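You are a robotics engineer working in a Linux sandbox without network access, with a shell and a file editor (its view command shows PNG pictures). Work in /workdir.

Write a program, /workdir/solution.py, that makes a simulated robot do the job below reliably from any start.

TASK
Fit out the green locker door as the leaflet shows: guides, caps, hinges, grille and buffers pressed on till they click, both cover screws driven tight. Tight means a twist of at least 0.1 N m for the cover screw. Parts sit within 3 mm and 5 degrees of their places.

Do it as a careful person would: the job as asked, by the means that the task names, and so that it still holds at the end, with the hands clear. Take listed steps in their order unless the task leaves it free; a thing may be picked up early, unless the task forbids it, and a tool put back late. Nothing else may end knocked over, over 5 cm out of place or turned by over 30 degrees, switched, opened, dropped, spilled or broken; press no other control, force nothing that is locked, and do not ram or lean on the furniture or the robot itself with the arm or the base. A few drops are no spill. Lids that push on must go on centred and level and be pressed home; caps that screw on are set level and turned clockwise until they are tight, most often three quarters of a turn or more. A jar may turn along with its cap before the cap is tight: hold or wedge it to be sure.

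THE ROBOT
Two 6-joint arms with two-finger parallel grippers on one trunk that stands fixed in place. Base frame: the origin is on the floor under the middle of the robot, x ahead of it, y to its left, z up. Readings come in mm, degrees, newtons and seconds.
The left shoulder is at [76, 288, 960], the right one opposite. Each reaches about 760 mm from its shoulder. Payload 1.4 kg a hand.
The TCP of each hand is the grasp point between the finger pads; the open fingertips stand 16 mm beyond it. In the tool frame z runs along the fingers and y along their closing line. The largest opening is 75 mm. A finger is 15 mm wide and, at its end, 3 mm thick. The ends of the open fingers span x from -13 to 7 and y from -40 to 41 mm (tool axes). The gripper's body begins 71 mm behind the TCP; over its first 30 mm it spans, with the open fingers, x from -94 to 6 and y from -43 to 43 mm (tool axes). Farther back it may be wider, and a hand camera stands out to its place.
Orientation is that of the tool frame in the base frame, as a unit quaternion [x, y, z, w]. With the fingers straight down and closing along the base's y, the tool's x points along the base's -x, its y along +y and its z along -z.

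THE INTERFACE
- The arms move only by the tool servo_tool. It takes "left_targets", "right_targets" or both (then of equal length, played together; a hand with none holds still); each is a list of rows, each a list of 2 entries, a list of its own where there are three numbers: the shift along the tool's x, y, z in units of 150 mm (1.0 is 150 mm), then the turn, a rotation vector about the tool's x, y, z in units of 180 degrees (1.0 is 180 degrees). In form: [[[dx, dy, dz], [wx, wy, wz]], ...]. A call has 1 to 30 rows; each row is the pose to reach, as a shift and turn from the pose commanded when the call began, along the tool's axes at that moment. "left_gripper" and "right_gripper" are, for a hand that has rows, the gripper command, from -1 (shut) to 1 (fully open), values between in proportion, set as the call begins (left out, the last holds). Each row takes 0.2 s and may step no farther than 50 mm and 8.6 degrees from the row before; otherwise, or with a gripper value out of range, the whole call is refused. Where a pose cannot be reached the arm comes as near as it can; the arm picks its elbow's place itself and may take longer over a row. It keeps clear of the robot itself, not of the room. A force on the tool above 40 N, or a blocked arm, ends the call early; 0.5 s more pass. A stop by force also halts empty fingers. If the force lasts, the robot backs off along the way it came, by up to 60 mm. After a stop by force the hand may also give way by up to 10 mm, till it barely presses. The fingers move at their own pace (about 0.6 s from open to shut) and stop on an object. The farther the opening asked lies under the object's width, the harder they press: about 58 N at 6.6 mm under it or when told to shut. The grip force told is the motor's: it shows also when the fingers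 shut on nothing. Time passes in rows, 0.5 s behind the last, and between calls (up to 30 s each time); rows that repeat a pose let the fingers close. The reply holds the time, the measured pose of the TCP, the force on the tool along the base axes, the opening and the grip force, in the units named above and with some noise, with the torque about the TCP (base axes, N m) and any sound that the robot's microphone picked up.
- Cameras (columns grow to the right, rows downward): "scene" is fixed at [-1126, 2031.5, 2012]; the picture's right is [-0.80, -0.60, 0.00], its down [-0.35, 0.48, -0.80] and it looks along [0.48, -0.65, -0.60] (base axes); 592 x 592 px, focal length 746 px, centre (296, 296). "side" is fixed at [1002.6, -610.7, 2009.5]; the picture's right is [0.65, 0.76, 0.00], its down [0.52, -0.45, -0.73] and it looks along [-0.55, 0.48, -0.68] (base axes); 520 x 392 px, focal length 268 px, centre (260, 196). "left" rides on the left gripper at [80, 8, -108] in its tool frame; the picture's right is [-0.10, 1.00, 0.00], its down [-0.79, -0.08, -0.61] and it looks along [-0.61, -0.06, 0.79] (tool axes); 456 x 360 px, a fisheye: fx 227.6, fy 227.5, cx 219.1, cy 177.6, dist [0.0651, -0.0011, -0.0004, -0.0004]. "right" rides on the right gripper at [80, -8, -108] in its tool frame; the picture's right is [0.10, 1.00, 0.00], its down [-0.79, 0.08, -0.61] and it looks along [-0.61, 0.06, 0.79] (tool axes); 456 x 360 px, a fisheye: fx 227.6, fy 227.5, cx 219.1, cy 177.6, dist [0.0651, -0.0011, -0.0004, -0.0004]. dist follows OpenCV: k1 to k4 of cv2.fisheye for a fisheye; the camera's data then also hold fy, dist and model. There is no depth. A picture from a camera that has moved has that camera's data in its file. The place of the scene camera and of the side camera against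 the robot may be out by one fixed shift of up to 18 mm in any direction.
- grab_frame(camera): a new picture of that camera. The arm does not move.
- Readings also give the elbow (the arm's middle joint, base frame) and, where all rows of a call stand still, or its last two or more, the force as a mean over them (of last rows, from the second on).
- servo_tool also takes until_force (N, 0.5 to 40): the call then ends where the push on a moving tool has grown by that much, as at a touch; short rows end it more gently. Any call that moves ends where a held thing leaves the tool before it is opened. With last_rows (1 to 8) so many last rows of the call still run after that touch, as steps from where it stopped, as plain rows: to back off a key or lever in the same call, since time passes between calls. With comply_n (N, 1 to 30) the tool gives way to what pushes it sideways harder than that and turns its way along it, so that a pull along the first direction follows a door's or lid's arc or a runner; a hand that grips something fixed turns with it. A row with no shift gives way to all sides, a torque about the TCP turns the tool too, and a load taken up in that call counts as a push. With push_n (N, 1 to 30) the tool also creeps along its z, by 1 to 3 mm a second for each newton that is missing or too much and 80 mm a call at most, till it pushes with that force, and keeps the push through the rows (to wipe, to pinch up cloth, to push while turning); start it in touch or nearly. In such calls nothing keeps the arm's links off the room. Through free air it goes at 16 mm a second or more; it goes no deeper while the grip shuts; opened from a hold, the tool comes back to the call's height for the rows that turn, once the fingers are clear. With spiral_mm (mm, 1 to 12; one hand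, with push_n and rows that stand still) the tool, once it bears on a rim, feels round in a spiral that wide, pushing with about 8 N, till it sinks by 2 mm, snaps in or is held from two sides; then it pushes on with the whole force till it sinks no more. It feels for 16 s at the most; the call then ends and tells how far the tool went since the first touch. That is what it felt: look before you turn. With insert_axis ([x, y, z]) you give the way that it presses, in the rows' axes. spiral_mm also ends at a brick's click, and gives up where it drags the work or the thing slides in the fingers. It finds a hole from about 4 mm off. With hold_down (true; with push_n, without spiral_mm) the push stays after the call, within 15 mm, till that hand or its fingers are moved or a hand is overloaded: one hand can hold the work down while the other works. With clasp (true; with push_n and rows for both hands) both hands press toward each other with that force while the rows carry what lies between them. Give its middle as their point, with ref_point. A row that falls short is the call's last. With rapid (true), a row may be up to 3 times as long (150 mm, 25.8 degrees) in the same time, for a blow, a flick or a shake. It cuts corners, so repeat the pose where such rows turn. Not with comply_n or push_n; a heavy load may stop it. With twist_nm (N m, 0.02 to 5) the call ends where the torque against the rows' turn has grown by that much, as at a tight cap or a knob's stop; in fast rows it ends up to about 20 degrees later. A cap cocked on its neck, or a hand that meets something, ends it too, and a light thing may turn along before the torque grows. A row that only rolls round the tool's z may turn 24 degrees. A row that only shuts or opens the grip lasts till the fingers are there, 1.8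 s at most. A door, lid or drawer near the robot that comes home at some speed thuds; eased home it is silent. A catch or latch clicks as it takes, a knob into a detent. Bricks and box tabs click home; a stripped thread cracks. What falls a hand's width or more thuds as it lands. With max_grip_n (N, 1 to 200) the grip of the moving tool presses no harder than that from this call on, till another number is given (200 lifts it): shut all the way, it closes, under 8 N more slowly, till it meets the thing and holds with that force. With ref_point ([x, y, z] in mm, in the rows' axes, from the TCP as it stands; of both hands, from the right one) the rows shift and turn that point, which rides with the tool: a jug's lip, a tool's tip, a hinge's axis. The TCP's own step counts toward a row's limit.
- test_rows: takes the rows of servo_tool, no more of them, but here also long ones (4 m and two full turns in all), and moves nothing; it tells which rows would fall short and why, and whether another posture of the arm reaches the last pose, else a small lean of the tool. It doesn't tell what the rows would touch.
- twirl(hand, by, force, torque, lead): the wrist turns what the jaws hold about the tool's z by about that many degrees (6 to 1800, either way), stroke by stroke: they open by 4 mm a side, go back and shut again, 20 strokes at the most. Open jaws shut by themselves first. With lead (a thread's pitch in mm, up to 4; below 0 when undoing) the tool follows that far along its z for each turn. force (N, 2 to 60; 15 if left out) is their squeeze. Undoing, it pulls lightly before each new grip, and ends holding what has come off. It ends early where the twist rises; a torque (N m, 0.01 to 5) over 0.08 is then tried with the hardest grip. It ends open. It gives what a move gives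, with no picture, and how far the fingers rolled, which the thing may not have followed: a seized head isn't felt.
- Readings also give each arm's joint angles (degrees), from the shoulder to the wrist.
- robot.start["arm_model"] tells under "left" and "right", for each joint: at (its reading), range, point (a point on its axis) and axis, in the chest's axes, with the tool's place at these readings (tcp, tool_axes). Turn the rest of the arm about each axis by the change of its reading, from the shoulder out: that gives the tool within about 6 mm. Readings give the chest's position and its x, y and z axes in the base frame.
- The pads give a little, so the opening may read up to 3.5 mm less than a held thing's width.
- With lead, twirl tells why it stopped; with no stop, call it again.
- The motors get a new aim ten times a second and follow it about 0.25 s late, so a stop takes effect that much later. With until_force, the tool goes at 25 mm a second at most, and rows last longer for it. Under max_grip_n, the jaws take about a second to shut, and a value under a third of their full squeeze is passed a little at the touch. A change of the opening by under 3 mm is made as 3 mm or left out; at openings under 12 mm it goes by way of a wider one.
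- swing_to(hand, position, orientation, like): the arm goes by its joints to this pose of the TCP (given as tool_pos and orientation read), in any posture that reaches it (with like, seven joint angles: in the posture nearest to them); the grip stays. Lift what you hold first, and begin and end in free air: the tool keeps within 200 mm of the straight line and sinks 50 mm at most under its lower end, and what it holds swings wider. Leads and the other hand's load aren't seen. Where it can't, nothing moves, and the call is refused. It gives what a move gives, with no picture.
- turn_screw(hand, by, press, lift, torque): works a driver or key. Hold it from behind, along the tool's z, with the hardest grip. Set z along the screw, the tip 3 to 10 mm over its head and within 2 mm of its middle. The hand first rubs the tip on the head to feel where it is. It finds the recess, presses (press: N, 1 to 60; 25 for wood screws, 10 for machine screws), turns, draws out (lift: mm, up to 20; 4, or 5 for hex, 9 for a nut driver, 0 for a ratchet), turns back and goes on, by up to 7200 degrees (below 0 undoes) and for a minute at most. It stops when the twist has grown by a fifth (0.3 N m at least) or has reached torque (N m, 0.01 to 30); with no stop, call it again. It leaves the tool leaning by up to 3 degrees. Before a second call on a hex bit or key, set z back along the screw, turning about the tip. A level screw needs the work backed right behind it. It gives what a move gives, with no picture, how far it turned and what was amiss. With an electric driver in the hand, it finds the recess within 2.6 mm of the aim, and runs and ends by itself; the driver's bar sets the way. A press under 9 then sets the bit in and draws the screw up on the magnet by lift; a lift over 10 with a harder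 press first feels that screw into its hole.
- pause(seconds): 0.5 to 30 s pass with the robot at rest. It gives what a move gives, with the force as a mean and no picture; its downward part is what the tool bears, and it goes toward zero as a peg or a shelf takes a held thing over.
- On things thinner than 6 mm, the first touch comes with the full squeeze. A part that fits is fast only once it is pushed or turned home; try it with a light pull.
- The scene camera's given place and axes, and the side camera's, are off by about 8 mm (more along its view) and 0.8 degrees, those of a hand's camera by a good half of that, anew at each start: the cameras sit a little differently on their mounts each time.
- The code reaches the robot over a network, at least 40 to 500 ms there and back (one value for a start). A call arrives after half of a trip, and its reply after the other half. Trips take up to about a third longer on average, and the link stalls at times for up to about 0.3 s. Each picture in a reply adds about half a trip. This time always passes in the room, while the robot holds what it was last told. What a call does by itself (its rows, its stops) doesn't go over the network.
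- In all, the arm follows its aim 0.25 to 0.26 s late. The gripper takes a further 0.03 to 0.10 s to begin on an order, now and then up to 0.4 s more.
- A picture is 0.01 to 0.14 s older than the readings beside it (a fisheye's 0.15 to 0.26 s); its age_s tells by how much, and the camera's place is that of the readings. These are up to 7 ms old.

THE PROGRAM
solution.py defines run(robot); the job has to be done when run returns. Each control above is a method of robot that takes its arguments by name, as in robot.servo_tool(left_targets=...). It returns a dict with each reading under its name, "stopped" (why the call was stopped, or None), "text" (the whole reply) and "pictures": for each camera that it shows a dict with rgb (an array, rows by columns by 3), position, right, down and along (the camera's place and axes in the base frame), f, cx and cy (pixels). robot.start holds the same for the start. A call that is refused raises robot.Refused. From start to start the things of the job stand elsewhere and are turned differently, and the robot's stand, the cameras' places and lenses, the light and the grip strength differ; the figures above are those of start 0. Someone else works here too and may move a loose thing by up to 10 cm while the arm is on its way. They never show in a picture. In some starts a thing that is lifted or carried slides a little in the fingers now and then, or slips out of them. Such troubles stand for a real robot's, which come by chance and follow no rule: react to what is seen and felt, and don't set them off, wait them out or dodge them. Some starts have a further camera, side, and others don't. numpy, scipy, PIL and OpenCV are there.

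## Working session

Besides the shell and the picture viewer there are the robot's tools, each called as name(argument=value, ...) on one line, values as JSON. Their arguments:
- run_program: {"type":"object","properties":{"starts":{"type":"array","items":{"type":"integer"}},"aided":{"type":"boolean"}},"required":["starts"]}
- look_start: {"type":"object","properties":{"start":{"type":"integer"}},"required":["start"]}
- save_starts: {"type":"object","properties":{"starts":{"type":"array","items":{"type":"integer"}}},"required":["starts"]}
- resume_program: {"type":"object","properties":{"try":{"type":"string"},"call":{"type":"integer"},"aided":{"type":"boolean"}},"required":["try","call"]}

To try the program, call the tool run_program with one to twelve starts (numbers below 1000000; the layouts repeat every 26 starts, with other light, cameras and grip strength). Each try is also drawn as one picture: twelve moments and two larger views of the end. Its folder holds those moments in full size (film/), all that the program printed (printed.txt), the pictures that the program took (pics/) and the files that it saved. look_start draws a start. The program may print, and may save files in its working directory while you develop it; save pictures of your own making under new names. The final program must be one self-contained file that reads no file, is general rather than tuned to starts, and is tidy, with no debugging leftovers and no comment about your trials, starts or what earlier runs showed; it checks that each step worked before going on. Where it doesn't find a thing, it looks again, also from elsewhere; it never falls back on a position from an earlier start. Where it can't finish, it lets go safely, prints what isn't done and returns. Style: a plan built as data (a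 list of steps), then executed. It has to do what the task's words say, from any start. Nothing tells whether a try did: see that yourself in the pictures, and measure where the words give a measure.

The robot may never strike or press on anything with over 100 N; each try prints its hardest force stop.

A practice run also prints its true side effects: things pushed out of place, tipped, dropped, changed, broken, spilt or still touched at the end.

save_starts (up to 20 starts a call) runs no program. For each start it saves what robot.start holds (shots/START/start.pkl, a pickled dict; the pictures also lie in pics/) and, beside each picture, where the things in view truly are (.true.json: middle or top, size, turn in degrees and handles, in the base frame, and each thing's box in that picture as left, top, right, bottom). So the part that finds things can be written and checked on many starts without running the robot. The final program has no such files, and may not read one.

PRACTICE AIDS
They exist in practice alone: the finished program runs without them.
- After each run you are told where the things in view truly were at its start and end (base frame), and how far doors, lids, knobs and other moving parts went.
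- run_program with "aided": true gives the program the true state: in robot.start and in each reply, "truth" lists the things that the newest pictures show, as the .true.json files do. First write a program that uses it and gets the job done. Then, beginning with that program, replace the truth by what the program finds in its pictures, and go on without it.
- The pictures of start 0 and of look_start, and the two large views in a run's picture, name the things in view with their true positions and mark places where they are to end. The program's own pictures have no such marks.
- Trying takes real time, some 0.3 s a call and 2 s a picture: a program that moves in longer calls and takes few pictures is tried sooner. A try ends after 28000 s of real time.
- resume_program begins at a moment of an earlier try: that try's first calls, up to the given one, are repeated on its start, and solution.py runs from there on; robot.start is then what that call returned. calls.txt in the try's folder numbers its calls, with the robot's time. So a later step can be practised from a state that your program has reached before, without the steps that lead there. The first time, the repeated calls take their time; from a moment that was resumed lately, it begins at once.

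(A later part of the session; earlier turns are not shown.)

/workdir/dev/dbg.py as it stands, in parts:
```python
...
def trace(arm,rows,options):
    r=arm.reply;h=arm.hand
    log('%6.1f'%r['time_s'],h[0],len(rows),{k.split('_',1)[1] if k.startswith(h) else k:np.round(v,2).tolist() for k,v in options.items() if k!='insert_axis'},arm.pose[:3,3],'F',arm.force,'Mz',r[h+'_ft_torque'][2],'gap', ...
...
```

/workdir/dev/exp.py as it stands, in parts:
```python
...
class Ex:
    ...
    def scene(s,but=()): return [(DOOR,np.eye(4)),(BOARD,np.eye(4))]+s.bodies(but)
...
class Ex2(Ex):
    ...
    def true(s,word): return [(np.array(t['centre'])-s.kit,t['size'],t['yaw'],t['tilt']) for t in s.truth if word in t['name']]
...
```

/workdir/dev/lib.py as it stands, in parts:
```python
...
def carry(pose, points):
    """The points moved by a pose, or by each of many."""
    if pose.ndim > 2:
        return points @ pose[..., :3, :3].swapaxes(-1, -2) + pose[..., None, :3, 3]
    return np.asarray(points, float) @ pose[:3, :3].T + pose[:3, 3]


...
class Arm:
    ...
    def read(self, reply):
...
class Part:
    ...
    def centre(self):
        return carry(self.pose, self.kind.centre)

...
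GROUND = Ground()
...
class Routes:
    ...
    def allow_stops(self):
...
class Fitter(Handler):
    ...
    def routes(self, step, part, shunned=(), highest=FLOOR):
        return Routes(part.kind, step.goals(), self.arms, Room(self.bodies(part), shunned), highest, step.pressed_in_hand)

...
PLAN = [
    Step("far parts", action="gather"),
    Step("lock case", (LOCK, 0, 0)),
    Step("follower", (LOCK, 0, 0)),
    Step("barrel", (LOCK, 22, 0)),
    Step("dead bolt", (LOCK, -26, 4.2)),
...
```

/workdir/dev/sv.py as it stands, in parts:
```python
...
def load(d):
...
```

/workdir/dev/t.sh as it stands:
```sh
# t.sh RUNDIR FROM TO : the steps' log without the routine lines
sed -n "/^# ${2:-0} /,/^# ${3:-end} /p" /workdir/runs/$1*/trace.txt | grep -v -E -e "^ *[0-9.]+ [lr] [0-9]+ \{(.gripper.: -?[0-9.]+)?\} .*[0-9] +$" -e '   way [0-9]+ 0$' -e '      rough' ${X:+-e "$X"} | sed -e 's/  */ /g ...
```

```bash
cd /workdir; ls shots | sort -n | tr '\n' ' '; echo; ls shots/3 shots/3/pics; python - <<'E'
import json,glob
d=json.load(open(glob.glob('/workdir/shots/3/pics/*scene.true.json')[0]))
print(type(d), (list(d)[:3] if isinstance(d,dict) else ''))
t=d if isinstance(d,list) else list(d.values())[0]
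for x in t:
    if 'screw' in json.dumps(x): print(x)
E
cat dev/g4.py; cat dev/dbg.py
```

```text
0 1 2 3 4 5 6 7 8 9 10 11 12 13 14 15 16 17 18 19 20 21 22 23 24 25 
shots/3:
pics
start.pkl

shots/3/pics:
000_left.json
000_left.png
000_left.true.json
000_right.json
000_right.png
000_right.true.json
000_scene.json
000_scene.png
000_scene.true.json
000_side.json
000_side.png
000_side.true.json
<class 'dict'> ['time_s', 'things']
import pickle,numpy as np,lib,dbg,time,sys
from lib import *
for run in ['039_start97/state16','032_start79/state16','032_start78/state16']:
    f,k,n=pickle.load(open('/workdir/runs/%s.pkl'%run,'rb'))
    f.ground=GROUND;print(run)
    for k in (16,17):
        g=[p for p in f.parts if p.kind.name==PLAN[k].name and not p.fitted][k-16]
        R=f.routes(PLAN[k],g);E=R.ends;seen=set()
        for i in np.argsort(E.costs):
            d=dbg.describe(R,E.holds[i],E.tools[i]);key=(d[:5],)
            if key not in seen: seen.add(key);print(' ',k,'%.2f'%E.costs[i],d,'goal',E.places[i],'margin %.1f strut %.0f'%(f.arms[d[0]=='r'].reach(E.tools[i].astype(float))[1],strut(E.tools[i])))
            if len(seen)>3:break
        c,h,t=R.best_pick(g.pose);print('  pick %.1f'%c,dbg.describe(R,h,t))
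import numpy as np,time
np.set_printoptions(precision=1,suppress=True,linewidth=200)
LOG=None;T0=time.time()
SKIP=('left_','right_','chest','head','time_s','left joints','right joints')
def log(*a,**k):
    global LOG
    if LOG is None: LOG=open('trace.txt','w')
    print(*a,file=LOG,flush=True,**k)
def extra(r): return ' | '.join(l for l in r['text'].split('\n') if l and not l.startswith(SKIP+('stop',)))
def trace(arm,rows,options):
    r=arm.reply;h=arm.hand
    log('%6.1f'%r['time_s'],h[0],len(rows),{k.split('_',1)[1] if k.startswith(h) else k:np.round(v,2).tolist() for k,v in options.items() if k!='insert_axis'},arm.pose[:3,3],'F',arm.force,'Mz',r[h+'_ft_torque'][2],'gap',arm.gap,r[h+'_grip_force'],(r['stopped'] or '')[:110],extra(r))
N=[0]
def show(bench,view,part,tag):
    import cv2,lib,os
    from shape import overlay
    os.makedirs('o',exist_ok=True);N[0]+=1
    eye=lib.inverse(view.camera);c=view.project(part.centre);h=max(28,min(150,part.kind.model.radius*1.3*228/np.linalg.norm(view.camera[:3,3]-part.centre)))
    B=[part.body]+lib.FURNITURE+lib.gripper_bodies(view.arm.hand,view.pose,view.gap)+[p.body for p in bench.parts if p.fitted and p.kind is not part.kind]
    im=overlay(view.lens,view.image(1),[(m,eye@T) for m,T in B],(c-h,c+h),max(1,int(round(130/h))),[0,1],gamma=.9)
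    cv2.putText(im,'%d %s'%(N[0],tag),(2,12),0,.45,(0,255,255),1)
    cv2.imwrite('o/%03d%s.png'%(N[0],tag),im);log('   pic',N[0],'call',getattr(bench.robot,'n',0))
def describe(R,hold,tool):
    if hold is None: return ''
    G=len(R.grips.poses);g=hold%G;W=R.grips.ways[g//72]
    return '%s p%d pad%d pitch%d sl%d'%('lr'[hold//G],[p is W[0] for p in R.kind.pinches].index(True),list(W[0].pads).index(W[2]),np.degrees(np.arctan2(-tool[2,0],-tool[2,2])),np.degrees(np.arcsin(tool[2,1])))
CAP=[3400]
class Overtime(Exception): pass
class Counted:
    def __init__(s,robot,n=0): s.r=robot;s.n=n;s.start=robot.start;s.Refused=robot.Refused;s.truth={}
    def __getattr__(s,k):
        f=getattr(s.r,k)
        def g(**kw):
            r=f(**kw);s.n+=1
            if r.get('time_s',0)>CAP[0]: CAP[0]+=200;raise Overtime()
            return r
        return g
def kind_named(n):
    import lib;return lib.KINDS[n]
def save(f,name,k):
    import pickle,copyreg,lib
    copyreg.pickle(lib.Kind,lambda k:(kind_named,(k.name,)))
    R=f.robot;T=[a.lens.tables for a in f.arms];f.robot=None
    for a in f.arms: a.robot=None;a.lens.tables={}
    pickle.dump((f,k,R.n),open(name,'wb'));f.robot=R
    for a,t in zip(f.arms,T): a.robot=R;a.lens.tables=t
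def dev_run(robot,steps=None,resume=None,goon=True,patch=None):
    import lib,pickle,traceback
    if resume:
        f,k0,n=pickle.load(open(resume,'rb'));f.robot=R=Counted(robot,n)
        for a in f.arms: a.robot=R;a.read(robot.start)
        if patch: k0=patch(f) or k0
    else:
        R=Counted(robot);f=lib.Fitter(R);k0=0;f.survey()
        log('# surveyed',len(f.parts),'real %.0f cpu %.0f'%(time.time()-T0,time.process_time()))
    bad=[]
    for k,st in enumerate(lib.PLAN):
        if k<k0 or (steps is not None and k not in steps): continue
        save(f,'state%02d.pkl'%k,k);log('# %d %s %s call %d real %.0f cpu %.0f'%(k,st.action,st.name,R.n,time.time()-T0,time.process_time()))
        try: f.persist(getattr(f,st.action),st)
        except Exception as e:
            log('# FAILED',traceback.format_exc() if not isinstance(e,lib.Trouble) else e);bad.append('%d %s'%(k,e))
            try: f.finish()
            except Exception: log(traceback.format_exc())
            if not goon or len(bad)>3 or isinstance(e,Overtime): break
    f.finish();save(f,'state99.pkl',99);log('# end real %.0f cpu %.0f'%(time.time()-T0,time.process_time()));print('failed:',bad)Traceback (most recent call last):
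  File "<stdin>", line 5, in <module>
TypeError: 'float' object is not iterable
```

```bash
cd /workdir; cat src/70_survey.py
```

```text
# ---------------------------------------------------------------- the bench

# Poses of the left hand, mirrored for the right: place, heading, lean, opening.
# The first views are given in the robot's frame, the others in the kit's.
FIRST_VIEWS = [((440, 130, 970), -20, 30, 75), ((430, -20, 950), -60, 28, 45), ((500, 30, 940), -30, 38, 75),
               ((520, 250, 980), -10, 35, 75), ((350, -100, 990), -55, 25, 75)]
DOOR_VIEWS = [((-130, 0, 110), -85, 15, 30), ((-70, 120, 100), 25, 20, 50),
              ((-120, 130, 90), -40, -10, 10), ((-10, 90, 80), -80, 35, 75), ((60, 70, 90), -15, 35, 75)]
BOARD_VIEWS = [((60, 250, 110), 0, 30, 75), ((50, 420, 110), 5, 30, 75), ((-30, 400, 130), 0, 8, 75),
               ((-30, 250, 130), -5, 8, 75), ((-170, 90, 130), -15, 0, 75), ((-175, 250, 130), -5, 0, 75),
               ((-175, 400, 130), 0, 0, 75)]
IN_SIGHT = np.array([(5, 0, 45), (45, 0, 40), (5, 0, 90), (60, 0, 80), (10, 0, 150), (90, 0, 130), (10, 0, 230)])
DETOURS = [np.array([0, -lift, lift * tuck, 0, 0, 0]) for lift in range(0, 44, 4) for tuck in (0, 0.5)]


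@dataclass
class Load:
    """A part in a hand: its pose in the tool's frame, the doubt about that, and the width between the pads."""
    part: Part
    pose: np.ndarray
    doubt: np.ndarray
    width: float
    hold: int | None = None


class Bench:
    """Both arms, what they have seen of the kit, and how they get about over it."""

    def __init__(self, robot):
        self.robot = robot
        self.arms = [Arm(robot, hand) for hand in HANDS]
        self.parts, self.ground = [], GROUND

    def bodies(self, *without):
        """The parts that lie or sit somewhere."""
        without += tuple(arm.load.part for arm in self.arms if arm.load)
        return [part.body for part in self.parts if part not in without]

    def headroom(self, arm, room, tools, *gaps):
        """How far a hand and its load could sink from these poses."""
        points = [finger_points(np.r_[TIP_POINTS, SHANK_POINTS], *gaps), BODY_POINTS]
        if arm.load:
            points.append(carry(arm.load.pose, arm.load.part.kind.skin))
        return room.loose.clearance(carry(tools, np.concatenate(points)))

    def overhead(self, arm, room, pose, *gaps):
        """The pose raised till the hand is well clear, as far as the arm reaches."""
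        poses = np.array([shifted(pose, rise * Z) for rise in range(0, 84, 4)])
        wanted = np.ceil((14 - self.headroom(arm, room, pose, *gaps)) / 4)
        return poses[int(np.clip(wanted, 0, max(0, np.cumprod(arm.reach(poses)[1] > 0.3).sum() - 1)))]

    def cross(self, arm, room, joints, opening=None, **options):
        """Rise, and swing to these joint readings on a way that clears the room."""
        gaps = arm.gap, arm.gap if opening is None else opening
        above = self.overhead(arm, room, arm.pose, *gaps)
        if above[2, 3] > arm.pose[2, 3] + 1:
            arm.glide(above, 70, still=0)
        best = []
        for detour in DETOURS:
            stops = np.clip([arm.joints + detour, joints + detour], JOINT_LOW, JOINT_HIGH)
            way = np.concatenate([np.linspace(arm.joints, stops[0], 4), np.linspace(*stops, 24), np.linspace(stops[1], joints, 4)])
            tools = np.array([arm.predict(each, 0)[0] for each in way])
            spare = self.headroom(arm, room, tools, *gaps)
            needed = np.min([spare[k] - 4 + 0.2 * np.linalg.norm(tools[:, :3, 3] - tools[k, :3, 3], axis=1) for k in (0, -1)], 0)
            best.append((min(0, (spare - np.minimum(needed, 30)).min()), stops if detour.any() else []))
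            if best[-1][0] == 0:
                break
        log("   way", len(best), "%.0f" % max(best, key=first)[0])  #DBG
        arm.swing(*max(best, key=first)[1], joints, opening=opening, **options)

    def park(self, arm):
        if not arm.parked:
            self.cross(arm, Room(self.bodies()), solve(arm.hand, frame((200, SIDE[arm.hand] * 450, 980), leaning(0, -5)))[0])
            arm.parked = True

    def travel(self, arm, pose, opening=None):
        """Bring a hand down to a pose and to rest there, with the other one out of its way."""
        self.park(self.arms[arm is self.arms[0]])
        room, step = Room(self.bodies()), offset(pose, arm.pose)
        if np.linalg.norm(step[:2]) > 8 or np.linalg.norm(step[3:]) > 5:
            above = self.overhead(arm, room, pose, arm.gap, arm.gap if opening is None else opening)
            if above[2, 3] < pose[2, 3] + 1:
                return self.cross(arm, room, arm.joints_for(pose), opening, still=3)
            self.cross(arm, room, arm.joints_for(above), opening)
        arm.glide(pose, opening=opening, still=3)

    def snap(self, arm):
        reply = self.robot.grab_frame(camera=arm.hand)
        return View(arm, reply["pictures"][arm.hand])

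    def locate(self, view, scales=(4, 4, 2, 2, 1, 1)):
        """Find where the hand truly is from its newest view, and let the arm learn from it."""
        arm, guess = view.arm, view.pose
        held = [(arm.load.part.kind.model, guess @ arm.load.pose)] if arm.load else []
        information, agreement = fit_view(view, LANDMARKS, self.bodies() + held, arm.uncertainty() * 1.5, scales)
        arm.learn(view.pose, information)
        log("   look", offset(view.pose, guess), "ok %.2f" % agreement)  #DBG
        return view

    def look(self, arm):
        return self.locate(self.snap(arm))

    def evidence(self, view, *without):
        return Evidence(view, FURNITURE + self.bodies(*without), self.ground)

    def viewpoint(self, arm, place, heading, lean):
        """The nearest pose to this one, mirrored for a right hand, that the arm reaches with ease."""
        pose = frame(np.multiply(place, (1, SIDE[arm.hand], 1)), leaning(SIDE[arm.hand] * heading, lean))
        outward = unit(arm.outward(pose[:3, 3]))
        poses = [nudged(pose, np.r_[-outward * 3 * k, np.cross(outward, Z) * k]) for k in range(-6, 50)]
        margins = arm.reach(np.array(poses))[1]
        return poses[np.argmin(np.abs(np.arange(-6, 50)) + 100 * np.maximum(5 - margins, 0))]

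    def find_door(self, arm):
        """Find the kit from above, and from there a first guess at the arm's errors."""
        side, views, kit = SIDE[arm.hand], [], None
        for place, heading, lean, opening in FIRST_VIEWS:
            if kit is None:
                arm.swing(solve(arm.hand, frame(np.multiply(place, (1, side, 1)), leaning(side * heading, lean)))[0],
                          opening=opening, still=3)
                views.append(self.snap(arm))
                if len(views) >= 3:
                    fit_mount(arm, views)
                    kit = find_kit(views)
        if kit is None:
            raise Trouble("the door is not in sight")
        arm.base = inverse(kit)
        for view in views * 2:
            arm.forget(view.joints)
            arm.joints, arm.slack, arm.residue = view.joints, view.slack, np.zeros(6)
            view.pose = arm.pose
            self.locate(view, (8, 8, 8, 8, 4, 4, 4, 2, 2, 1, 1))
        return views

    def survey(self):
        """Let each arm learn its errors over the door and look over its side of the board, then find the parts."""
        self.parts, views = [], []
        for arm, other in (self.arms, self.arms[::-1]):
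            self.park(other)
            mine = self.find_door(arm)
            for *pose, opening in DOOR_VIEWS + BOARD_VIEWS:
                arm.swing(arm.joints_for(self.viewpoint(arm, *pose)), opening=opening, still=3)
                mine.append(self.snap(arm))
                if len(mine) == 6:
                    fit_mount(arm, mine)
                self.locate(mine[-1], (8, 8, 4, 4, 4, 2, 2, 1, 1))
            views += mine
        evidence = [self.evidence(view) for view in views]
        self.parts.append(find_leaflet(evidence))
        for each in evidence:
            each.add(self.parts[0].body)
        self.find(evidence, ["screwdriver"] + [step.name for step in PLAN if step.action == "fit"])

    def find(self, evidence, names, *area, **options):
        """Add the named parts that the evidence shows to the known ones, with a close look at the doubtful ones."""
        looked, found = [], []

        def closer(spot):
            views = [each.view for each in evidence
                     if np.linalg.norm(each.view.camera[:3, 3] - spot) < 190 and each.view.sees(spot[None])[0]]
            known = len(views)
            if all(np.linalg.norm(spot - other) > 25 for other in looked):
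                looked.append(spot)
                for _ in range(max(1, 2 - known)):
                    views += self.look_at(spot, views)
            return [self.evidence(view) for view in views[known:]]

        for part in find_parts(evidence, names, closer, *area, **options):
            self.parts.append(part)
            found.append(part)
        return found

    def look_at(self, spot, earlier, nearest=0):
        """A view of a spot, as close and steep as can be, and from another side than the earlier views."""
        room, offers = Room(self.bodies()), []
        turns = np.array([frame(turn=leaning(heading, lean)) for heading in range(-150, 151, 15) for lean in range(-24, 50, 8)])
        tools = np.concatenate([frame(spot) @ turns @ frame(-point) for point in IN_SIGHT if point[2] >= nearest])
        for arm in self.arms:
            eyes = (tools @ arm.mount)[:, :3, 3] - spot
            worth = np.sqrt(np.maximum(unit(eyes)[:, 2], 0)) / np.linalg.norm(eyes, axis=1) * (1.0 if arm.parked else 1.2)
            for view in earlier:
                worth *= np.minimum(1, 0.3 + np.linalg.norm(eyes + spot - view.camera[:3, 3], axis=1) / 160)
            worth *= (reach_cost(arm, tools) < 0.5) & (self.headroom(arm, room, tools, WIDEST) > 20)
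            offers.append((worth.max(), arm, tools[worth.argmax()]))
        worth, arm, tool = max(offers, key=first)
        if worth <= 0:
            return []
        self.travel(arm, tool, WIDEST)
        return [self.look(arm)]

    def sweeps(self, spot):
        """Ever wider looks for a thing that was last at this spot, if anywhere: new views, the area that they cover,
        and how plainly the thing has to show."""
        if spot is not None:
            spot, views = np.r_[np.clip(spot[:2], *WORKTOP), FLOOR], []
            for _ in range(3):
                views += self.look_at(spot, views)
            yield views, spot[:2] - 130, spot[:2] + 130, 0.9
            yield [view for side in (X, Y, -X, -Y) for view in self.look_at(spot + 85 * side, [], 80)], spot[:2] - 190, spot[:2] + 190, 0.85
        for shift, turn, plain in (((20, -60, -15), 25, 0.8), ((-10, 50, -15), -25, 0.6)):
            views = []
            for arm in self.arms:
                for place, heading, lean, _ in DOOR_VIEWS[-2:] + BOARD_VIEWS:
                    self.travel(arm, self.viewpoint(arm, np.add(place, shift), heading + turn, lean), WIDEST)
                    views.append(self.look(arm))
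            yield views, *WORKTOP, plain

    def search(self, name, lost=None):
        """Find a loose part anew, first around the place where it was lost."""
        self.parts, evidence = [part for part in self.parts if part is not lost], []
        self.ground = Ground(part.body for part in self.parts if part.fitted)
        for views, low, high, plain in self.sweeps(lost and lost.centre):
            evidence = evidence[-12:] + [self.evidence(view) for view in views]
            found = evidence and self.find(evidence, [name], low, high, plain=plain)
            if lost and evidence and not found:
                stayed = refined(lost.kind, lost.pose, best_views(evidence, lost.centre[None], 4), (4, 2, 2, 1, 1))
                found = [stayed] if stayed.plainness > plain - 0.15 else []
                self.parts += found
            if found:
                found[0].seen_close = True
                return found[0]
        raise Trouble(f"a {name} is nowhere to be seen")
```

```bash
cd /workdir; python - <<'E'
import json,glob
import numpy as np
for s in range(26):
    T={}
    for f in glob.glob(f'/workdir/shots/{s}/pics/*.true.json'):
        for x in json.load(open(f))['things']:
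            key=(x.get('name'),tuple(x.get('middle',x.get('top',[]))))
            T[key]=x
    if s==0: print([x for x in T.values() if 'screw' in x['name']][:2])
    rods=[x for x in T.values() if 'rod' in x['name'] and 'guide' not in x['name']]
    st={**{k:(373,-120) for k in (0,2,4,6,14,22)},**{k:(373,30) for k in (1,7,20)},**{k:(373,-20) for k in (3,24)},**{k:(323,-20) for k in (5,9,12,16,25)},**{k:(373,-70) for k in (8,11,13,18)},**{k:(373,-170) for k in (10,21)},**{k:(323,-70) for k in (15,17)},**{k:(423,-70) for k in (19,23)}}[s]
    out=[]
    for x in T.values():
        if 'screw' in x['name'] and 'driver' not in x['name']:
            m=np.array(x.get('middle',x.get('top')))-(st[0]+162,st[1],752)
            out.append((m.round().tolist(),x.get('size'),x.get('turn',x.get('turn_deg'))))
    print(s,out)
E
cat > dev/g5.py <<'E'
import pickle,numpy as np,lib,dbg,time,sys
from lib import *
f,k,n=pickle.load(open('/workdir/runs/041_start125/state12.pkl','rb'))
f.ground=GROUND
for p in f.parts: print(p.kind.name,p.centre,p.fitted,p.sure)
g=[p for p in f.parts if p.kind.name==PLAN[k].name and not p.fitted][0]
R=f.routes(PLAN[k],g);E=R.ends;print(len(E.costs))
E
cd dev; python g5.py
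```

```text
[{'name': 'cover screw', 'centre': [390.0, -314.0, 756.0], 'size': [11.0, 11.0, 18.0], 'yaw': -70.0, 'tilt': 78, 'foot_top_z': [748.0, 765.0], 'box': [30, 162, 37, 171]}]
leaflet [287.2  44.7  38.3] False True
lock cover [-55.5  -0.4  29.3] True True
stiffener [-151.1  -29.4    4.5] False True
lock case [-55.3  -0.1   7.6] True True
hinge [ -13.6 -244.7   12. ] False True
hinge [ -80.1 -247.9   12.1] False True
rod guide [ -40.1 -134.8   14.2] True True
rod guide [-69.8 134.8  14.2] True True
dead bolt [-58.  -25.4  15.4] True True
follower [-54.4   0.2  14.6] True True
push cap [  45.7 -221.7    9.3] False True
push cap [ 100.1 -303.7   10. ] False True
buffer [  63.2 -315.8    6.6] False True
buffer [ 133.  -198.3    6.6] False True
grille [ 143.8 -360.7    7.5] False True
latch rod [-39.4 -81.9  18.8] True True
latch rod [-69.4  82.2  18.8] True True
barrel [-54.4  26.4  16.4] True True
screwdriver [ -45.6 -402.2   16.8] False True
cover screw [-211.7 -200.8   -5.4] False True
cover screw [-54.9  67.8  39.9] True True
1814Traceback (most recent call last):
  File "<stdin>", line 15, in <module>
TypeError: unsupported operand type(s) for -: 'NoneType' and 'int'
```

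```bash
cd /workdir; python - <<'E'
import json,glob
import numpy as np
for s in range(26):
    T={}
    for f in glob.glob(f'/workdir/shots/{s}/pics/*.true.json'):
        for x in json.load(open(f))['things']:
            if 'centre' in x: T[(x['name'],tuple(x['centre']))]=x
    st={**{k:(373,-120) for k in (0,2,4,6,14,22)},**{k:(373,30) for k in (1,7,20)},**{k:(373,-20) for k in (3,24)},**{k:(323,-20) for k in (5,9,12,16,25)},**{k:(373,-70) for k in (8,11,13,18)},**{k:(373,-170) for k in (10,21)},**{k:(323,-70) for k in (15,17)},**{k:(423,-70) for k in (19,23)}}[s]
    out=[]
    for x in T.values():
        if x['name']=='cover screw':
            m=np.array(x['centre'])-(st[0]+162,st[1],752)
            out.append((m.round().astype(int).tolist(),x['yaw'],x.get('tilt')))
    print(s,out)
E
cat > dev/g5.py <<'E'
import pickle,numpy as np,lib,dbg,time,sys
from lib import *
f,k,n=pickle.load(open('/workdir/runs/041_start125/state12.pkl','rb'))
f.ground=GROUND
g=[p for p in f.parts if p.kind.name==PLAN[k].name and not p.fitted][0]
R=f.routes(PLAN[k],g);E=R.ends;print(len(E.costs),np.bincount(E.holds//len(R.grips.poses)))
R.allow_stops();print(np.round(R.spots));P,on=R.rests
for s in R.spots:
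    near=np.linalg.norm(carry(P,g.kind.centre[None])[:,0,:2]-s[:2],axis=1)<5
    print(s,near.sum(),on[near].min(initial=99),np.isfinite(on[near]).sum())
print([(r[2,:3],s) for r,s in g.kind.rests])
print(len(R.stops.costs),np.isfinite(R.stops.costs).sum())
E
cd dev; python g5.py
```

```text
0 [([-145, -194, 4], -70.0, 78)]
1 [([-168, -181, 4], 109.0, 78)]
2 [([-148, -399, 4], -125.0, 78)]
3 [([-102, -194, 4], -90.0, 78)]
4 [([-214, -262, -8], 156.0, 78)]
5 [([-120, -268, 4], 96.0, 78)]
6 [([-176, -222, 4], -99.0, 78)]
7 []
8 [([-221, -334, -8], 155.0, 78)]
9 [([-170, -265, 4], 149.0, 77)]
10 [([-120, -285, 4], 152.0, 78)]
11 [([-123, -416, 4], 76.0, 77)]
12 [([-217, -1, -8], -56.0, 78)]
13 []
14 [([-181, -271, 4], -71.0, 78)]
15 [([5, -321, 4], -12.0, 78)]
16 [([-123, -243, 4], -156.0, 78)]
17 [([-149, -198, 4], 156.0, 78)]
18 [([-58, -357, 4], -172.0, 78), ([-102, -341, 4], -135.0, 78)]
19 [([-140, -188, 4], 58.0, 78), ([-206, -203, -8], -177.0, 78)]
20 [([-146, -255, 4], -52.0, 78)]
21 [([-212, -201, -3], -55.0, 180)]
22 [([-135, -243, 4], -165.0, 78)]
23 [([-227, -296, -8], 111.0, 78)]
24 [([-179, -179, 4], 54.0, 78)]
25 [([34, -350, 4], 6.0, 78)]
1814 [  24 1790]
[[  36.  252.    0.]
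 [-128.  304.    0.]
 [-140.  368.    0.]
 [-144.  240.    0.]
 [-144. -344.    0.]
 [ -24. -332.    0.]
 [  92.  288.    0.]
 [ -20.  288.    0.]
 [  20.  -88.    0.]
 [  20.   88.    0.]
 [   4.  352.    0.]
 [  96. -248.    0.]
 [-164.  168.    0.]
 [  12.  -20.    0.]
 [  96.  220.    0.]
 [ 104.  352.    0.]
 [  36. -360.    0.]
 [ -12.  204.    0.]]
[ 36.3 251.5   0. ] 26 1.2237890519631174 25
[-127.7  303.5    0. ] 26 0.8430037601468353 25
[-139.7  367.5    0. ] 26 1.039357450374253 25
[-143.7  239.5    0. ] 26 0.4315253281155511 25
[-143.7 -344.5    0. ] 26 0.43152382804887757 25
[ -23.7 -332.5    0. ] 26 0.43152594946345935 25
[ 92.3 287.5   0. ] 26 1.6074843939761188 19
[-19.7 287.5   0. ] 26 1.0952543664701186 25
[ 20.3 -88.5   0. ] 26 0.4315267259550202 25
[20.3 87.5  0. ] 26 0.5087277954063001 25
[  4.3 351.5   0. ] 26 1.4995649306402947 25
[  96.3 -248.5    0. ] 26 0.8841061458287887 19
[-163.7  167.5    0. ] 26 0.43152382804887757 25
[ 12.3 -20.5   0. ] 26 0.4315264262405909 25
[ 96.3 219.5   0. ] 26 1.4365743241186877 20
[104.3 351.5   0. ] 26 1.6074858344381475 19
[  36.3 -360.5    0. ] 26 0.8026524067439231 21
[-11.7 203.5   0. ] 26 0.873822400071874 25
[(array([1. , 0. , 0.2]), np.float64(35.322678089377675)), (array([-0.,  0., -1.]), np.float64(34.84149996145337)), (array([0., 0., 1.]), np.float64(10.029595301194373)), (array([ 0.7,  0. , -0.7]), np.float64(0.4279370584581896))]
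427326 284548
```

```bash
cd /workdir; cat > dev/h2.py <<'E'
import re,glob,sys,collections
S=collections.defaultdict(list)
for d in sorted(sum([glob.glob('/workdir/runs/%s_*'%r) for r in sys.argv[1:]],[])):
    try: L=open(d+'/trace.txt').read().split('\n')
    except: continue
    step=None;h=None
    for i,l in enumerate(L):
        m=re.match(r'# (\d+) (\w+) (.*) call',l)
        if m: step=m.group(3);h=None
        if l.startswith('  height'): h=float(l.split('[')[1].replace(']',' ').split()[2])
        elif l.startswith('  inspect') and h is not None:
            j=i;ok=False
            while j<len(L) and not L[j].startswith(('#',' fetch','  fingert','found')):
                ok|=L[j].startswith('  inspect True');j+=1
            S[step].append('%.1f%s'%(h,'' if ok else '!'));h=None
        elif l.startswith('  inhand') and h is not None: S[step].append('(%.1f)'%h);h=None
for k,v in S.items(): print(k,' '.join(v))
E
python dev/h2.py 027 031 032 041; X='look|eased|^    [a-z ]* \[' W=170 sh dev/t.sh 041_start101 7 10 | head -70
```

```text
lock case (4.5) (4.8) -1.2 -0.1 0.4 -0.7 -0.3 -0.1 -0.1 -0.4 0.5 -1.2 0.3 -1.3
follower 0.3 (10.6) (9.9) -0.7 -0.6 -0.7 -0.7 0.4 0.2 1.0 -0.2 -0.3 (8.3) -0.4 (8.8) 0.4
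barrel (9.6) (4.0) (10.6) (10.9) (9.7) 2.0! 0.4 (3.9) 2.8 (9.6) 1.0 1.6! 0.7 (9.2) -0.7 (10.2) 0.1 (9.2) (10.6) 0.8 1.6! 1.2 (8.7) 0.5 -0.1 (7.4) (6.9) -0.1 (11.3) 0.0
dead bolt (8.2) 2.9! 2.4 2.4 (8.3) 1.1! 2.2 2.1 2.2 2.7! 2.7 1.9 -0.3 -0.1 -0.1 (4.8) 1.1
rod guide 0.1 -0.8 -0.1 -1.0 (5.8) 1.3 1.1 0.1 -0.6 1.3 2.5 0.1 (4.2) 0.2 0.1 2.4! -0.4 -0.3 (4.1) -1.9 (5.1) -0.1 (5.8) 0.5 (4.8) -0.8 -0.2 -1.0 0.1 -0.3 1.9 0.2
latch rod (6.3) 5.0 -3.2 1.8 -4.2 -1.6 (10.8) -0.6 (6.9) (9.6) (11.5) (10.0) -4.1 (10.1) 4.1! 2.6 -1.1 -3.0 -1.9 -1.1 8.7! 0.7 1.6 1.1 4.4 6.5 -1.1 2.6 1.4! 3.2 0.7 7.4! 2.8 0.7 2.3! 1.1
lock cover (4.0) -1.3 1.0! -0.9 -0.3 -1.2 2.7 -1.9 2.4! 2.9! -1.9 -1.0 -1.8 -1.1 -0.9 -0.5
cover screw -2.2 -0.6 -1.1 -1.4 1.2 1.3 -1.1 -0.8 2.1 2.4 (7.7) -2.0 (5.5) -0.2 -0.9 -1.4 (5.2) -1.9 0.3 0.9 (4.3) (4.3) (7.5) 1.4! (6.7) (4.7) (5.6) (4.0) (5.2) -2.2 (4.7) 3.9! 1.6 (4.7) -0.9 3.3! -0.6
grille -0.5 1.1 1.4! -0.2 0.0 0.8 2.6! -0.7 -1.5! -0.7 (0.4) (0.8) (0.7) (1.5)
hinge (7.8) (6.1) 2.8 -0.9 2.1! (9.7) (9.3) 0.8 2.7 -0.2 -0.1 -0.7 -1.6 (9.0) 0.7 (6.5) (7.1) -1.8 (8.7) 1.2 1.1 (7.7) 0.7 -0.9 0.2 -3.0 (8.7) -1.3 -3.0 (8.4) (7.9) (-0.9) (8.7) (8.2) 0.0 -1.7 -0.8 -2.0
stiffener 0.8 (16.8) (14.9) -0.6 (16.6) (15.1) -2.1 (15.7) -1.4 0.7 -0.8 3.8 -0.4 -0.4 0.3 0.9
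push cap 0.1 0.7 0.4 1.0 0.9 0.5 0.2 0.7 0.7 0.8 0.9 0.9 1.0 0.3 0.5 -1.0 1.2 -0.9 1.3 -0.3
buffer (9.3) (9.7) (9.8) (10.0) (10.1) 1.5 0.0 0.5 0.4 (6.0) (6.0) (5.9) -3.6 0.5 (-3.0) (-3.1) (-2.7) (10.6) -0.4 (0.8) (8.6) (8.3) (8.3) (10.0) (6.8) (8.1) (8.1) (8.9) (9.8) (10.1) (8.9) (9.5) (9.1) (10.7) (10.3) (7.9) (8.7) (9.2) (9.2) (10.0) (7.2) (6.9) (7.9) (8.0) (9.3) (10.9) (10.8) (4.3) (15.1) (4.8) (14.4) (7.8) 5.7 0.5 -0.1 -0.5 -0.7 -0.8 -1.1 -0.1 -0.1

# 7 fit latch rod call 665 real 1135 cpu 270
 fetch 4.5 [2.9 344.4 13.9] l p1 pad3 pitch9 sl0
 recheck True 169/1.65/2.11 [-0.2 0.2 -0. -0. 0. 0. ] 138/1.52/1.79 p43
 deliver None [-127.7 221.2 8.7]
 inhand False 102/1.62/1.16 [-0.2 0.3 -0.5 0.6 -0.3 -0.3] 96/1.65/0.98 [-0.2 1.3 -1.6 1.4 0.1 -0.3] p44
 fetch 1.7 [-127.7 302.5 2. ] l p2 pad3 pitch0 sl0
 recheck True 203/1.61/1.88 [0.1 -1.5 0. -0. -0. -0.1] 186/1.56/1.71 p45
1309.2 l 4 {1.5} [-127. 303.8 17.1] F [-5.6 1.3 4.4] g25.9 
 deliver 0 [-70. 0. 16.8]
1315.0 l 12 {} [-53.8 164.3 98.1] F [-11.1 3.5 -0.5] g0.0 the held thing left the tool; the commanded pose is now the measured one 
 MISHAP the held thing left the tool; the commanded pose is now the measured one
found latch rod [-63. 218. 17.] 561/1.23/1.14 True
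 fetch 0.9 [-62.9 218.1 16.8] l p2 pad1 pitch9 sl0
 recheck True 192/1.46/1.60 [0.3 3.2 -0.2 0. -0. 0.1] p46
 deliver 0 [-70. 0. 16.8]
 inhand False 77/0.74/0.58 [-0.2 -1.2 2.5 -1.8 -0.1 -0.5] 76/0.72/0.54 [-0.4 -1.2 4.2 -2.2 -0.2 -0.5] p47
 host [0.6 -0.8 0. 0. -0. -0.2] p48
1380.6 l 10 {5.0} [-68.4 83.5 31.6] F [-11.1 6. 5.5] g9.6 
 height [2. -1.3 6.7 -1.8 -0.5 0.3]
1382.8 l 8 {9.0} [-69. 83.6 30.8] F [-3.9 1.3 10.8] g9.6 
 height [1.4 -1.2 5.8 -1.7 -0.4 0.3]
1384.2 l 4 {1.0} [-68.6 83.4 31.4] F [-2.3 1.2 4.9] g9.6 
 height [1.8 -1.3 6.5 -1.8 -0.4 0.3]
 host [0.2 -0.9 -0. 0. -0. -0.2] p49
 inspect True False 73/0.81/0.53 [0.3 0.2 0.1 -0.1 -0. 0.4] 82/0.80/0.62 [0.2 -0.4 4.9 -3.6 -0.7 0.7] p50
# 8 fit latch rod call 738 real 1227 cpu 283
 fetch 6.0 [3.3 394. 14.2] l p1 pad3 pitch9 sl0
 recheck True 163/1.60/2.01 [-1.1 0.3 -0.1 -0. 0. 0.1] 134/1.47/1.77 p51
 deliver None [-106.4 383. 8.7]
 inhand False 113/1.61/1.43 [-0.2 -1. 0.3 0.2 -0.1 -0.2] 115/1.58/1.49 [0.2 -0.3 1.9 0.5 -0.8 -0.4] p52
 fetch 5.9 [-127.1 304.9 2. ] l p2 pad3 pitch0 sl-2
 recheck True 205/1.66/1.93 [0.4 1.1 0. 0. -0. 0.5] 182/1.57/1.73 p53
1431.0 l 4 {1.5} [-126.9 303.1 17.2] F [-1.4 -0.2 6.4] g25.9 
 deliver None [-86.5 374.8 -0. ]
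 inhand False 196/1.65/1.78 [0.5 0.4 1. 0.7 -0.2 -0.2] 211/1.65/2.03 [0.8 0.9 1.7 0.5 -0.4 -0.2] p54
 fetch 3.5 [-127.4 303.7 2. ] r p3 pad4 pitch49 sl1
 recheck True 123/1.71/1.79 [0.1 0.4 0.1 -0. 0. 0.1] 120/1.72/1.81 p55
1468.2 r 4 {1.5} [-135.3 287.3 14.1] F [-6. -8.1 4. ] g26.2 
 deliver 0 [-40. -0. 16.8]
 inhand False 22/0.44/0.69 [-0.4 -0.5 -1.2 -0.1 -0.2 0.3] 4/0.12/0.11 [-0.8 1.7 2.4 2. 0.6 0.5] p56
 MISHAP the latch rod sits badly in the fingers
 deliver None None
 any place 2.8
 inhand False 32/0.68/0.78 [0.1 0.2 -0.2 -0.2 -0. 0. ] 32/0.74/0.79 [0.8 0.5 -0.4 0.1 0.1 0.1] p57
 fetch 3.1 [17.5 -84.3 5. ] r p3 pad4 pitch15 sl3
 recheck True 179/1.63/1.72 [2.5 -0.8 0.1 -0. 0. -0.3] 150/1.45/1.26 p58
1513.1 r 4 {1.5} [3.6 -90.7 20.9] F [11.6 2.3 5.1] g25.9 
 deliver 0 [-40. -0. 16.8]
 inhand False 120/1.43/1.36 [-0.6 -0. -1.6 -1. -0.2 0.3] 124/1.42/1.40 [-0.6 -0.8 -1. -1.1 0.1 0.3] p59
 host [0.2 -0.9 -0. 0. -0. 1.6] p60
1534.6 r 10 {5.0} [-39.6 -100.1 34.6] F [-5.3 -1.7 8.6] g8.9 
 height [0.6 0.4 -1.2 -0.9 -0.1 -0.3]
1536.0 r 4 {1.0} [-39.7 -100.1 34.6] F [5.8 0.2 5.1] g8.9 
 height [0.6 0.4 -1.1 -0.9 -0.1 -0.3]
 host [0.4 -0.5 0. -0. -0. 1.1] p61
 inspect True False 143/1.40/1.45 [0. 0.4 0.2 -0.5 0. -0.4] 154/1.37/1.65 [0.2 -2.2 2.9 -1.1 0.4 -0.3] p62
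# 9 square follower call 839 real 1355 cpu 290
 host [0.6 -0.6 0. -0. -0. -0.6] p63 p64
# 10 fit lock cover call 845 real 1363 cpu 291
```

```bash
cd /workdir; cat src/64_finding.py | sed -n 1,250p
```

```text
# ---------------------------------------------------------------- finding parts

LANDMARKS = [(DOOR, np.eye(4)), (BOARD, np.eye(4))]
FURNITURE = LANDMARKS + [(TABLE_TOP, np.eye(4))]
WORKTOP = (-330, -640), (330, 640)
# A tone is the log of red over green, of blue over green and of brightness.
# Each paint has a mean tone, a spread, and a rate at which it gets warmer in the shade.
PAINTS = {name: np.array(numbers, np.float32) for name, numbers in {
    "wood": (0.15, -0.19, -0.08, 0.03, 0.04, 0.25, 0.05), "brown": (0.19, -0.19, -0.4, 0.055, 0.06, 0.45, 0.05),
    "green": (-0.23, -0.145, -0.05, 0.04, 0.04, 0.4, 0.08), "table": (0.0, 0.0, 0.0, 0.022, 0.028, 0.27, 0.02),
    "pin": (-0.21, -0.11, -0.1, 0.08, 0.06, 0.35, 0.05), "paper": (0.03, -0.05, 0.3, 0.035, 0.045, 0.4, 0.05),
    "steel": (-0.005, 0.025, 0.28, 0.025, 0.035, 0.38, 0.06), "white": (0.025, -0.015, 0.35, 0.02, 0.03, 0.4, 0.12),
    "brass": (0.1, -0.52, -0.1, 0.09, 0.1, 0.42, 0.36), "cream": (0.055, -0.16, 0.22, 0.025, 0.04, 0.42, 0.2),
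    "slate": (0.025, 0.02, -0.75, 0.055, 0.07, 0.36, 0.1), "rubber": (0.05, -0.02, -1.2, 0.065, 0.085, 0.38, 0.1),
    "red": (0.98, -0.1, -0.75, 0.12, 0.07, 0.42, 0.1), "amber": (0.5, -0.72, -0.55, 0.09, 0.2, 0.25, 0.3),
    "black": (0.07, -0.12, -0.7, 0.08, 0.14, 0.5, 0.05), "shade": (0.06, -0.08, -0.55, 0.08, 0.1, 0.55, 0.05),
    "print": (-0.02, -0.05, 0.0, 0.09, 0.07, 0.45, 0.0), "hand": (0.03, -0.04, -1.0, 0.06, 0.07, 0.35, 0.0),
    "void": (0.0, 0.0, 0.0, 0.1, 0.1, 0.6, 0.0)}.items()}
SURE, ANYTHING, SLACK, ROUGH = 2.0, 1.5, 0.9, 0.05


class Ground(Relief):
    """What loose parts can lie on: the furniture and the parts that are fitted."""

    def __init__(self, fitted=()):
        super().__init__(FURNITURE + list(fitted), *WORKTOP, TABLE - 1)
        self.plateaus = copy.copy(self)
        self.plateaus.heights = cv2.morphologyEx(np.maximum(self.heights, TABLE), cv2.MORPH_OPEN, np.ones((25, 25)))

    def level(self, spots):
        """The height around these spots, but for pins, rims and walls."""
        return self.plateaus.at(spots)

    def laid(self, kind, pose, spot):
        """The pose shifted so that the part lies with its centre over the spot."""
        pose = shifted(pose, (spot - carry(pose, kind.centre)) * (1, 1, 0))
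        return shifted(pose, -Z * self.clearance(carry(pose, kind.filling)))

    def rested(self, kind, pose):
        """The pose to which a part would sink and tip."""
        leans = np.mgrid[-4:5, -4:5, 0:1].reshape(3, -1).T
        centre = carry(pose, kind.centre)
        for step in (4, 0.9, 0.2):
            turns = Rotation.from_rotvec(leans * step, degrees=True).as_matrix()
            sinks = self.clearance((carry(pose, kind.filling) - centre) @ turns.swapaxes(1, 2) + centre)
            pose = nudged(pose, np.r_[0, 0, 0, leans[np.argmax(sinks - 1e-4 * np.abs(leans).sum(1))] * step], centre)
        return self.laid(kind, pose, centre)


GROUND = Ground()


def likelihood(tones, paint):
    """The log of how likely these tones are for a paint."""
    red, blue, light = np.moveaxis(tones - paint[..., :3], -1, 0)
    red_spread, blue_spread, light_spread, warming = np.moveaxis(paint[..., 3:], -1, 0)
    grain = np.clip(1 - 0.9 * light, 0.85, 2.2)
    hue = ((red + 0.4 * warming * light) / red_spread) ** 2 + ((blue - warming * light) / blue_spread) ** 2
    return (-3.5 * np.log1p((hue / grain ** 2 + (light / light_spread) ** 2) / 4)
            - np.log(red_spread * blue_spread * light_spread * grain))


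def widened(mask, size):
    return cv2.dilate(mask.astype(np.uint8), np.ones((size, size))) > 0


class Evidence:
    """What a view says about things that lie there besides the known bodies."""

    def __init__(self, view, bodies, ground=GROUND):
        self.view, self.bodies, self.ground = view, list(bodies), ground
        self.logs = np.log(view.image(1) + 12)
        self.tones = np.dstack([self.logs[..., 0] - self.logs[..., 1], self.logs[..., 2] - self.logs[..., 1], self.logs.mean(-1)])
        self.known, self.heights, self.trust = np.zeros((3, *view.blind.shape), np.float32)
        drawing = view.draw(self.bodies, None, 1, 1)
        paints = np.array(drawing.paints)
        tops = [drawing.inner((paints == name)[drawing.label]) & ~view.blind for name in ("wood", "green", "table")]
        tinted = np.concatenate([self.tones[top] - PAINTS[name][:3] for top, name in zip(tops, ("wood", "green"))])
        if len(tinted) > 2000:
            view.arm.cast = np.median(tinted, 0)
        self.tones -= view.arm.cast
        self.expect(drawing, np.ones(view.blind.shape, bool))
        for top, name, level, tight in zip(tops, ("wood", "green", "table"), (0, FLOOR, TABLE),
                                           ((0.03, 0.035, 0.08), (0.03, 0.03, 0.08), (0.02, 0.025, 0.045))):
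            flat = top & (np.abs(self.heights - level) < 0.1) & (self.trust == 1)
            bare = self.open_ground(flat) if name == "table" else flat
            lighter = (self.tones - self.smooth(bare, PAINTS[name][:3], PAINTS[name][3:6]))[flat]
            shaded = np.maximum(self.known[flat] - np.where(lighter[:, 2] > 0, 2.5, 1), ANYTHING)
            self.known[flat] = np.maximum(likelihood(lighter, np.r_[0, 0, 0, tight, 0]), shaded)

    def expect(self, drawing, mask):
        """Take what a drawing shows at these pixels as known."""
        area, label = drawing.area, drawing.inner(drawing.label)
        names, paint = np.unique(drawing.paints, return_inverse=True)
        known, square = np.full(label.shape, ANYTHING, np.float32), np.ones((3, 3))
        for index in np.unique(paint[label]):
            mine = widened(paint[label] == index, 3)
            known[mine] = np.maximum(known[mine], likelihood(self.tones[area][mine], PAINTS[names[index]]))
        edges = cv2.morphologyEx(drawing.group[label].astype(np.float32), cv2.MORPH_GRADIENT, square) > 0
        trust = np.where(edges, 0.5, 1) * ~self.view.blind[area] * (label > 0)
        heights = self.view.camera[2, 3] + drawing.inner(np.tensordot(self.view.camera[2, :3], drawing.rays, 1) / drawing.nearness)
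        for old, new in ((self.known, known), (self.trust, trust), (self.heights, heights)):
            old[area][mask] = new[mask]

    def add(self, body):
        drawing = self.view.draw([body] + self.bodies, self.view.window(*body, 3), 1, 1)
        mine = widened(drawing.inner(drawing.owner[drawing.label] == 0), 3)
        self.expect(drawing, mine)
        self.trust[drawing.area][mine] *= 0.3
        self.bodies.append(body)

    def open_ground(self, flat):
        """The wide stretches of a flat top that no sharp edge fences off."""
        slope = np.hypot(*np.gradient(cv2.GaussianBlur(self.tones[..., 2], (0, 0), 1.2)))
        calm = cv2.erode((flat & (slope < 0.02)).astype(np.uint8), np.ones((3, 3)))
        _, patch, sizes, _ = cv2.connectedComponentsWithStats(calm, connectivity=4)
        return (calm > 0) & (sizes[patch, cv2.CC_STAT_AREA] > 0.3 * sizes[1:, cv2.CC_STAT_AREA].max(initial=0))

    def smooth(self, flat, mean, spread):
        """The tone of a flat top around each pixel, with its soft shadows but without what lies on it."""
        tones, flat = self.tones[1::4, 1::4], flat[1::4, 1::4]
        local = np.broadcast_to(mean, tones.shape)
        for width, share in ((10, 1), (5, 0.6), (2.5, 0.4), (1.5, 0.25)):
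            weight = flat * np.exp(-0.5 * (((tones - local) / (spread * (1, 1, share))) ** 2).sum(-1))
            sums = cv2.GaussianBlur(np.dstack([(tones - local) * weight[..., None], weight]).astype(np.float32), (0, 0), width)
            local = local + sums[..., :3] / (sums[..., 3:] + 0.03)
        return cv2.resize(local, self.tones.shape[1::-1])

    def odds(self, paint, top):
        """For each pixel, the odds that this paint shows there on something no higher than the top."""
        odds = np.clip(likelihood(self.tones, PAINTS[paint]) - self.known, -SURE, SURE) * self.trust
        odds[(odds < 0) & (self.heights > top + 8)] *= 0.3
        return odds

    def colours(self, body, paint):
        """How much better the colours are explained with this body, the pixels that it takes, and how dark its holes are."""
        drawing = self.view.draw([body] + self.bodies, self.view.window(*body, 5), 1, 1)
        label = drawing.inner(drawing.label)
        mine = drawing.owner[label] == 0
        tones, trust, known = (values[drawing.area] for values in (self.tones, self.trust, self.known))
        inside = np.tanh((likelihood(tones[mine], np.array([PAINTS[name] for name in drawing.paints])[label[mine]]) - known[mine]) / (2 * SURE))
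        ring = widened(mine, 9) & ~widened(mine, 3)
        around = np.tanh((likelihood(tones[ring], PAINTS[paint]) - known[ring]) / (2 * SURE))
        pits = mine & (np.array(drawing.paints) == "black")[label] & (trust > 0)
        rims = mine & widened(pits, 5) & ~pits
        depth = np.tanh((tones[rims, 2].mean() - tones[pits, 2].mean() - 0.17) / 0.15) if rims.any() else 0
        return inside @ trust[mine] - np.maximum(around - 0.2, 0) @ trust[ring], trust[mine].sum(), depth * min(pits.sum(), 40) ** 0.5

    def edges(self, body):
        """How much better the edges are explained with this body, and the tiles that its edges cross."""
        window = self.view.window(*body, 2)
        drawing, empty = self.view.draw([body] + self.bodies, window), self.view.draw(self.bodies, window)
        crossed = drawing.by_tile(sum(drawing.inner(border) for border in drawing.borders([0])))
        chosen = np.nonzero((crossed > 0) & (drawing.by_tile(self.view.blind[drawing.area]) < 0.5))
        if not len(chosen[0]):
            return 0.0, 0
        image = 60 * self.logs
        return (empty.misfit(image, chosen) - drawing.misfit(image, chosen)).sum(), len(chosen[0])


def paint_plans(evidence, paints, grid):
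    """For each paint, how well the views agree on it just above each cell of the ground."""
    best = -np.inf
    for height in (4, 14):
        level, total = np.dstack([grid[..., :2], evidence[0].ground.level(grid) + height]), 0
        for each in evidence:
            total += each.view.plan(np.dstack([~each.view.blind * np.float32(1)] + [each.odds(paint, height) for paint in paints]), level)
        best = np.maximum(best, total[..., 1:] / (total[..., :1] + 4))
    return dict(zip(paints, np.moveaxis(np.maximum(best, -0.2), -1, 0)))


def likely_spots(kind, plan, grid, count):
    """The peaks of a paint's plan, at the size of this kind of part."""
    width, spots = np.median(kind.model.high - kind.model.low), []
    plan = cv2.GaussianBlur(plan, (0, 0), np.clip(width / 4, 2.5, 10) / (grid[1, 0, 0] - grid[0, 0, 0]))
    while len(spots) < count and plan.max() > 0.02:
        spots.append(grid[np.unravel_index(plan.argmax(), plan.shape)])
        plan[np.linalg.norm(grid - spots[-1], axis=-1) < np.clip(kind.model.radius * 0.9, 18, 45)] = 0
    return spots


def best_views(evidence, points, count):
    """The views that show the points largest, from different sides if they can."""
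    middle, chosen = points.mean(0), []
    worth = {each: each.view.sees(points).mean() / np.linalg.norm(each.view.camera[:3, 3] - middle) ** 2 for each in evidence}
    while len(chosen) < count and max(worth.values()) > 0:
        chosen.append(max(worth, key=worth.get))
        for each in worth:
            apart = angle_between(each.view.camera[:3, 3] - middle, chosen[-1].view.camera[:3, 3] - middle)
            worth[each] *= (each is not chosen[-1]) * min(1, 0.4 + apart / 40)
    return chosen


def outlines(kind, evidence, poses, spot, reach):
    """For each pose, the shift within reach at which the part's outline best covers its paint, and how well."""
    cell, level = kind.cell, evidence[0].ground.level(spot)
    half, slide = int((kind.model.radius * 1.15 + 25) / cell), int(reach / cell)
    grid = level_grid(spot - (half + slide) * cell, spot + (half + slide + 0.5) * cell, cell, level)
    plans = np.dstack([each.view.plan(each.odds(kind.paint, level), grid) for each in evidence])
    plans = np.maximum(plans, plans / 2).astype(np.float32)
    worth = np.array([SURE * each.view.plan(each.trust, grid[half:, half:][:2 * slide + 2, :2 * slide + 2]).mean() + 0.1 for each in evidence])
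    eyes = np.array([each.view.camera[:3, 3] for each in evidence], np.float32)[:, None]
    found = []
    for pose in poses:
        points = carry(pose, kind.filling).astype(np.float32)
        cast = eyes[..., :2] + (points[:, :2] - eyes[..., :2]) * (eyes[..., 2:] - level) / np.maximum(eyes[..., 2:] - points[:, 2:], 20)
        cells = np.clip((cast - spot[:2]) / cell + half + 0.5, 0, 2 * half).astype(int)
        low, high = cells.min((0, 1)), cells.max((0, 1)) + 1
        outline = np.zeros((*(high - low), len(eyes)), np.float32)
        outline[cells[..., 0] - low[0], cells[..., 1] - low[1], np.arange(len(eyes))[:, None]] = 1
        scores = cv2.matchTemplate(plans[low[0]:high[0] + 2 * slide, low[1]:high[1] + 2 * slide], outline, cv2.TM_CCORR)
        shift = (np.array(np.unravel_index(scores.argmax(), scores.shape)) - slide) * cell
        found.append((scores.max(), shifted(pose, (*shift, 0)), scores.max() / (outline.sum((0, 1)) @ worth)))
    return sorted(found, key=first, reverse=True)


def rough_poses(kind, evidence, spot, count):
    """The most promising poses of a part near a spot."""
    radius, ground = kind.model.radius, evidence[0].ground
    step, rests = np.degrees(2.6 * kind.cell / radius), kind.rests[:1 if radius > 70 else None]
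    poses = [ground.laid(kind, pose, spot) for rest, _ in rests for pose in kind.headings(rest, step * 1.5)]
    found = outlines(kind, evidence, poses, spot, max(14, radius * 0.9))
    log("      rough", kind.name, spot, "%.2f" % found[0][2])  #DBG
    if found[0][2] < ROUGH:
        return []
    spot = carry(found[0][1], kind.centre) * (1, 1, 0)
    poses = [pose for rest, _ in kind.rests for pose in kind.headings(rest, step)]
    if radius > 40:
        axis = np.argmax(kind.model.high - kind.model.low)
        poses = [pose for pose in poses if any(abs(pose[:3, axis] @ other[:3, axis]) > np.cos(np.radians(2 * step)) for _, other, _ in found[:6])]
    around = np.array([X, Y, -X, -Y])
    heights = ground.level(spot + around * radius * 0.8)
    slope = (heights > heights.min() + 4) @ around
    if slope.any() and kind.tumbles:
        leans = (20, 40) if radius < 30 else (np.degrees(6 / radius), np.degrees(13 / radius))
        poses += [frame(turn=np.cross(unit(slope), Z) * lean) @ pose for lean in leans for pose in poses]
    chosen = []
    for _, pose, _ in outlines(kind, evidence, [ground.laid(kind, pose, spot) for pose in poses], spot, 10):
        if len(chosen) < count and all(np.linalg.norm(kind.apart(pose, other)[3:]) > 35 for other in chosen):
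            chosen.append(pose)
    return chosen


def judged(kind, pose, evidence):
    """The part at this pose, with how much of the views it explains and how well."""
    colours, pixels, holes = np.sum([each.colours((kind.model, pose), kind.paint) for each in evidence], 0)
    edges, tiles = np.sum([each.edges((kind.model, pose)) for each in evidence], 0)
    sharpness = edges / (tiles + 2)
```

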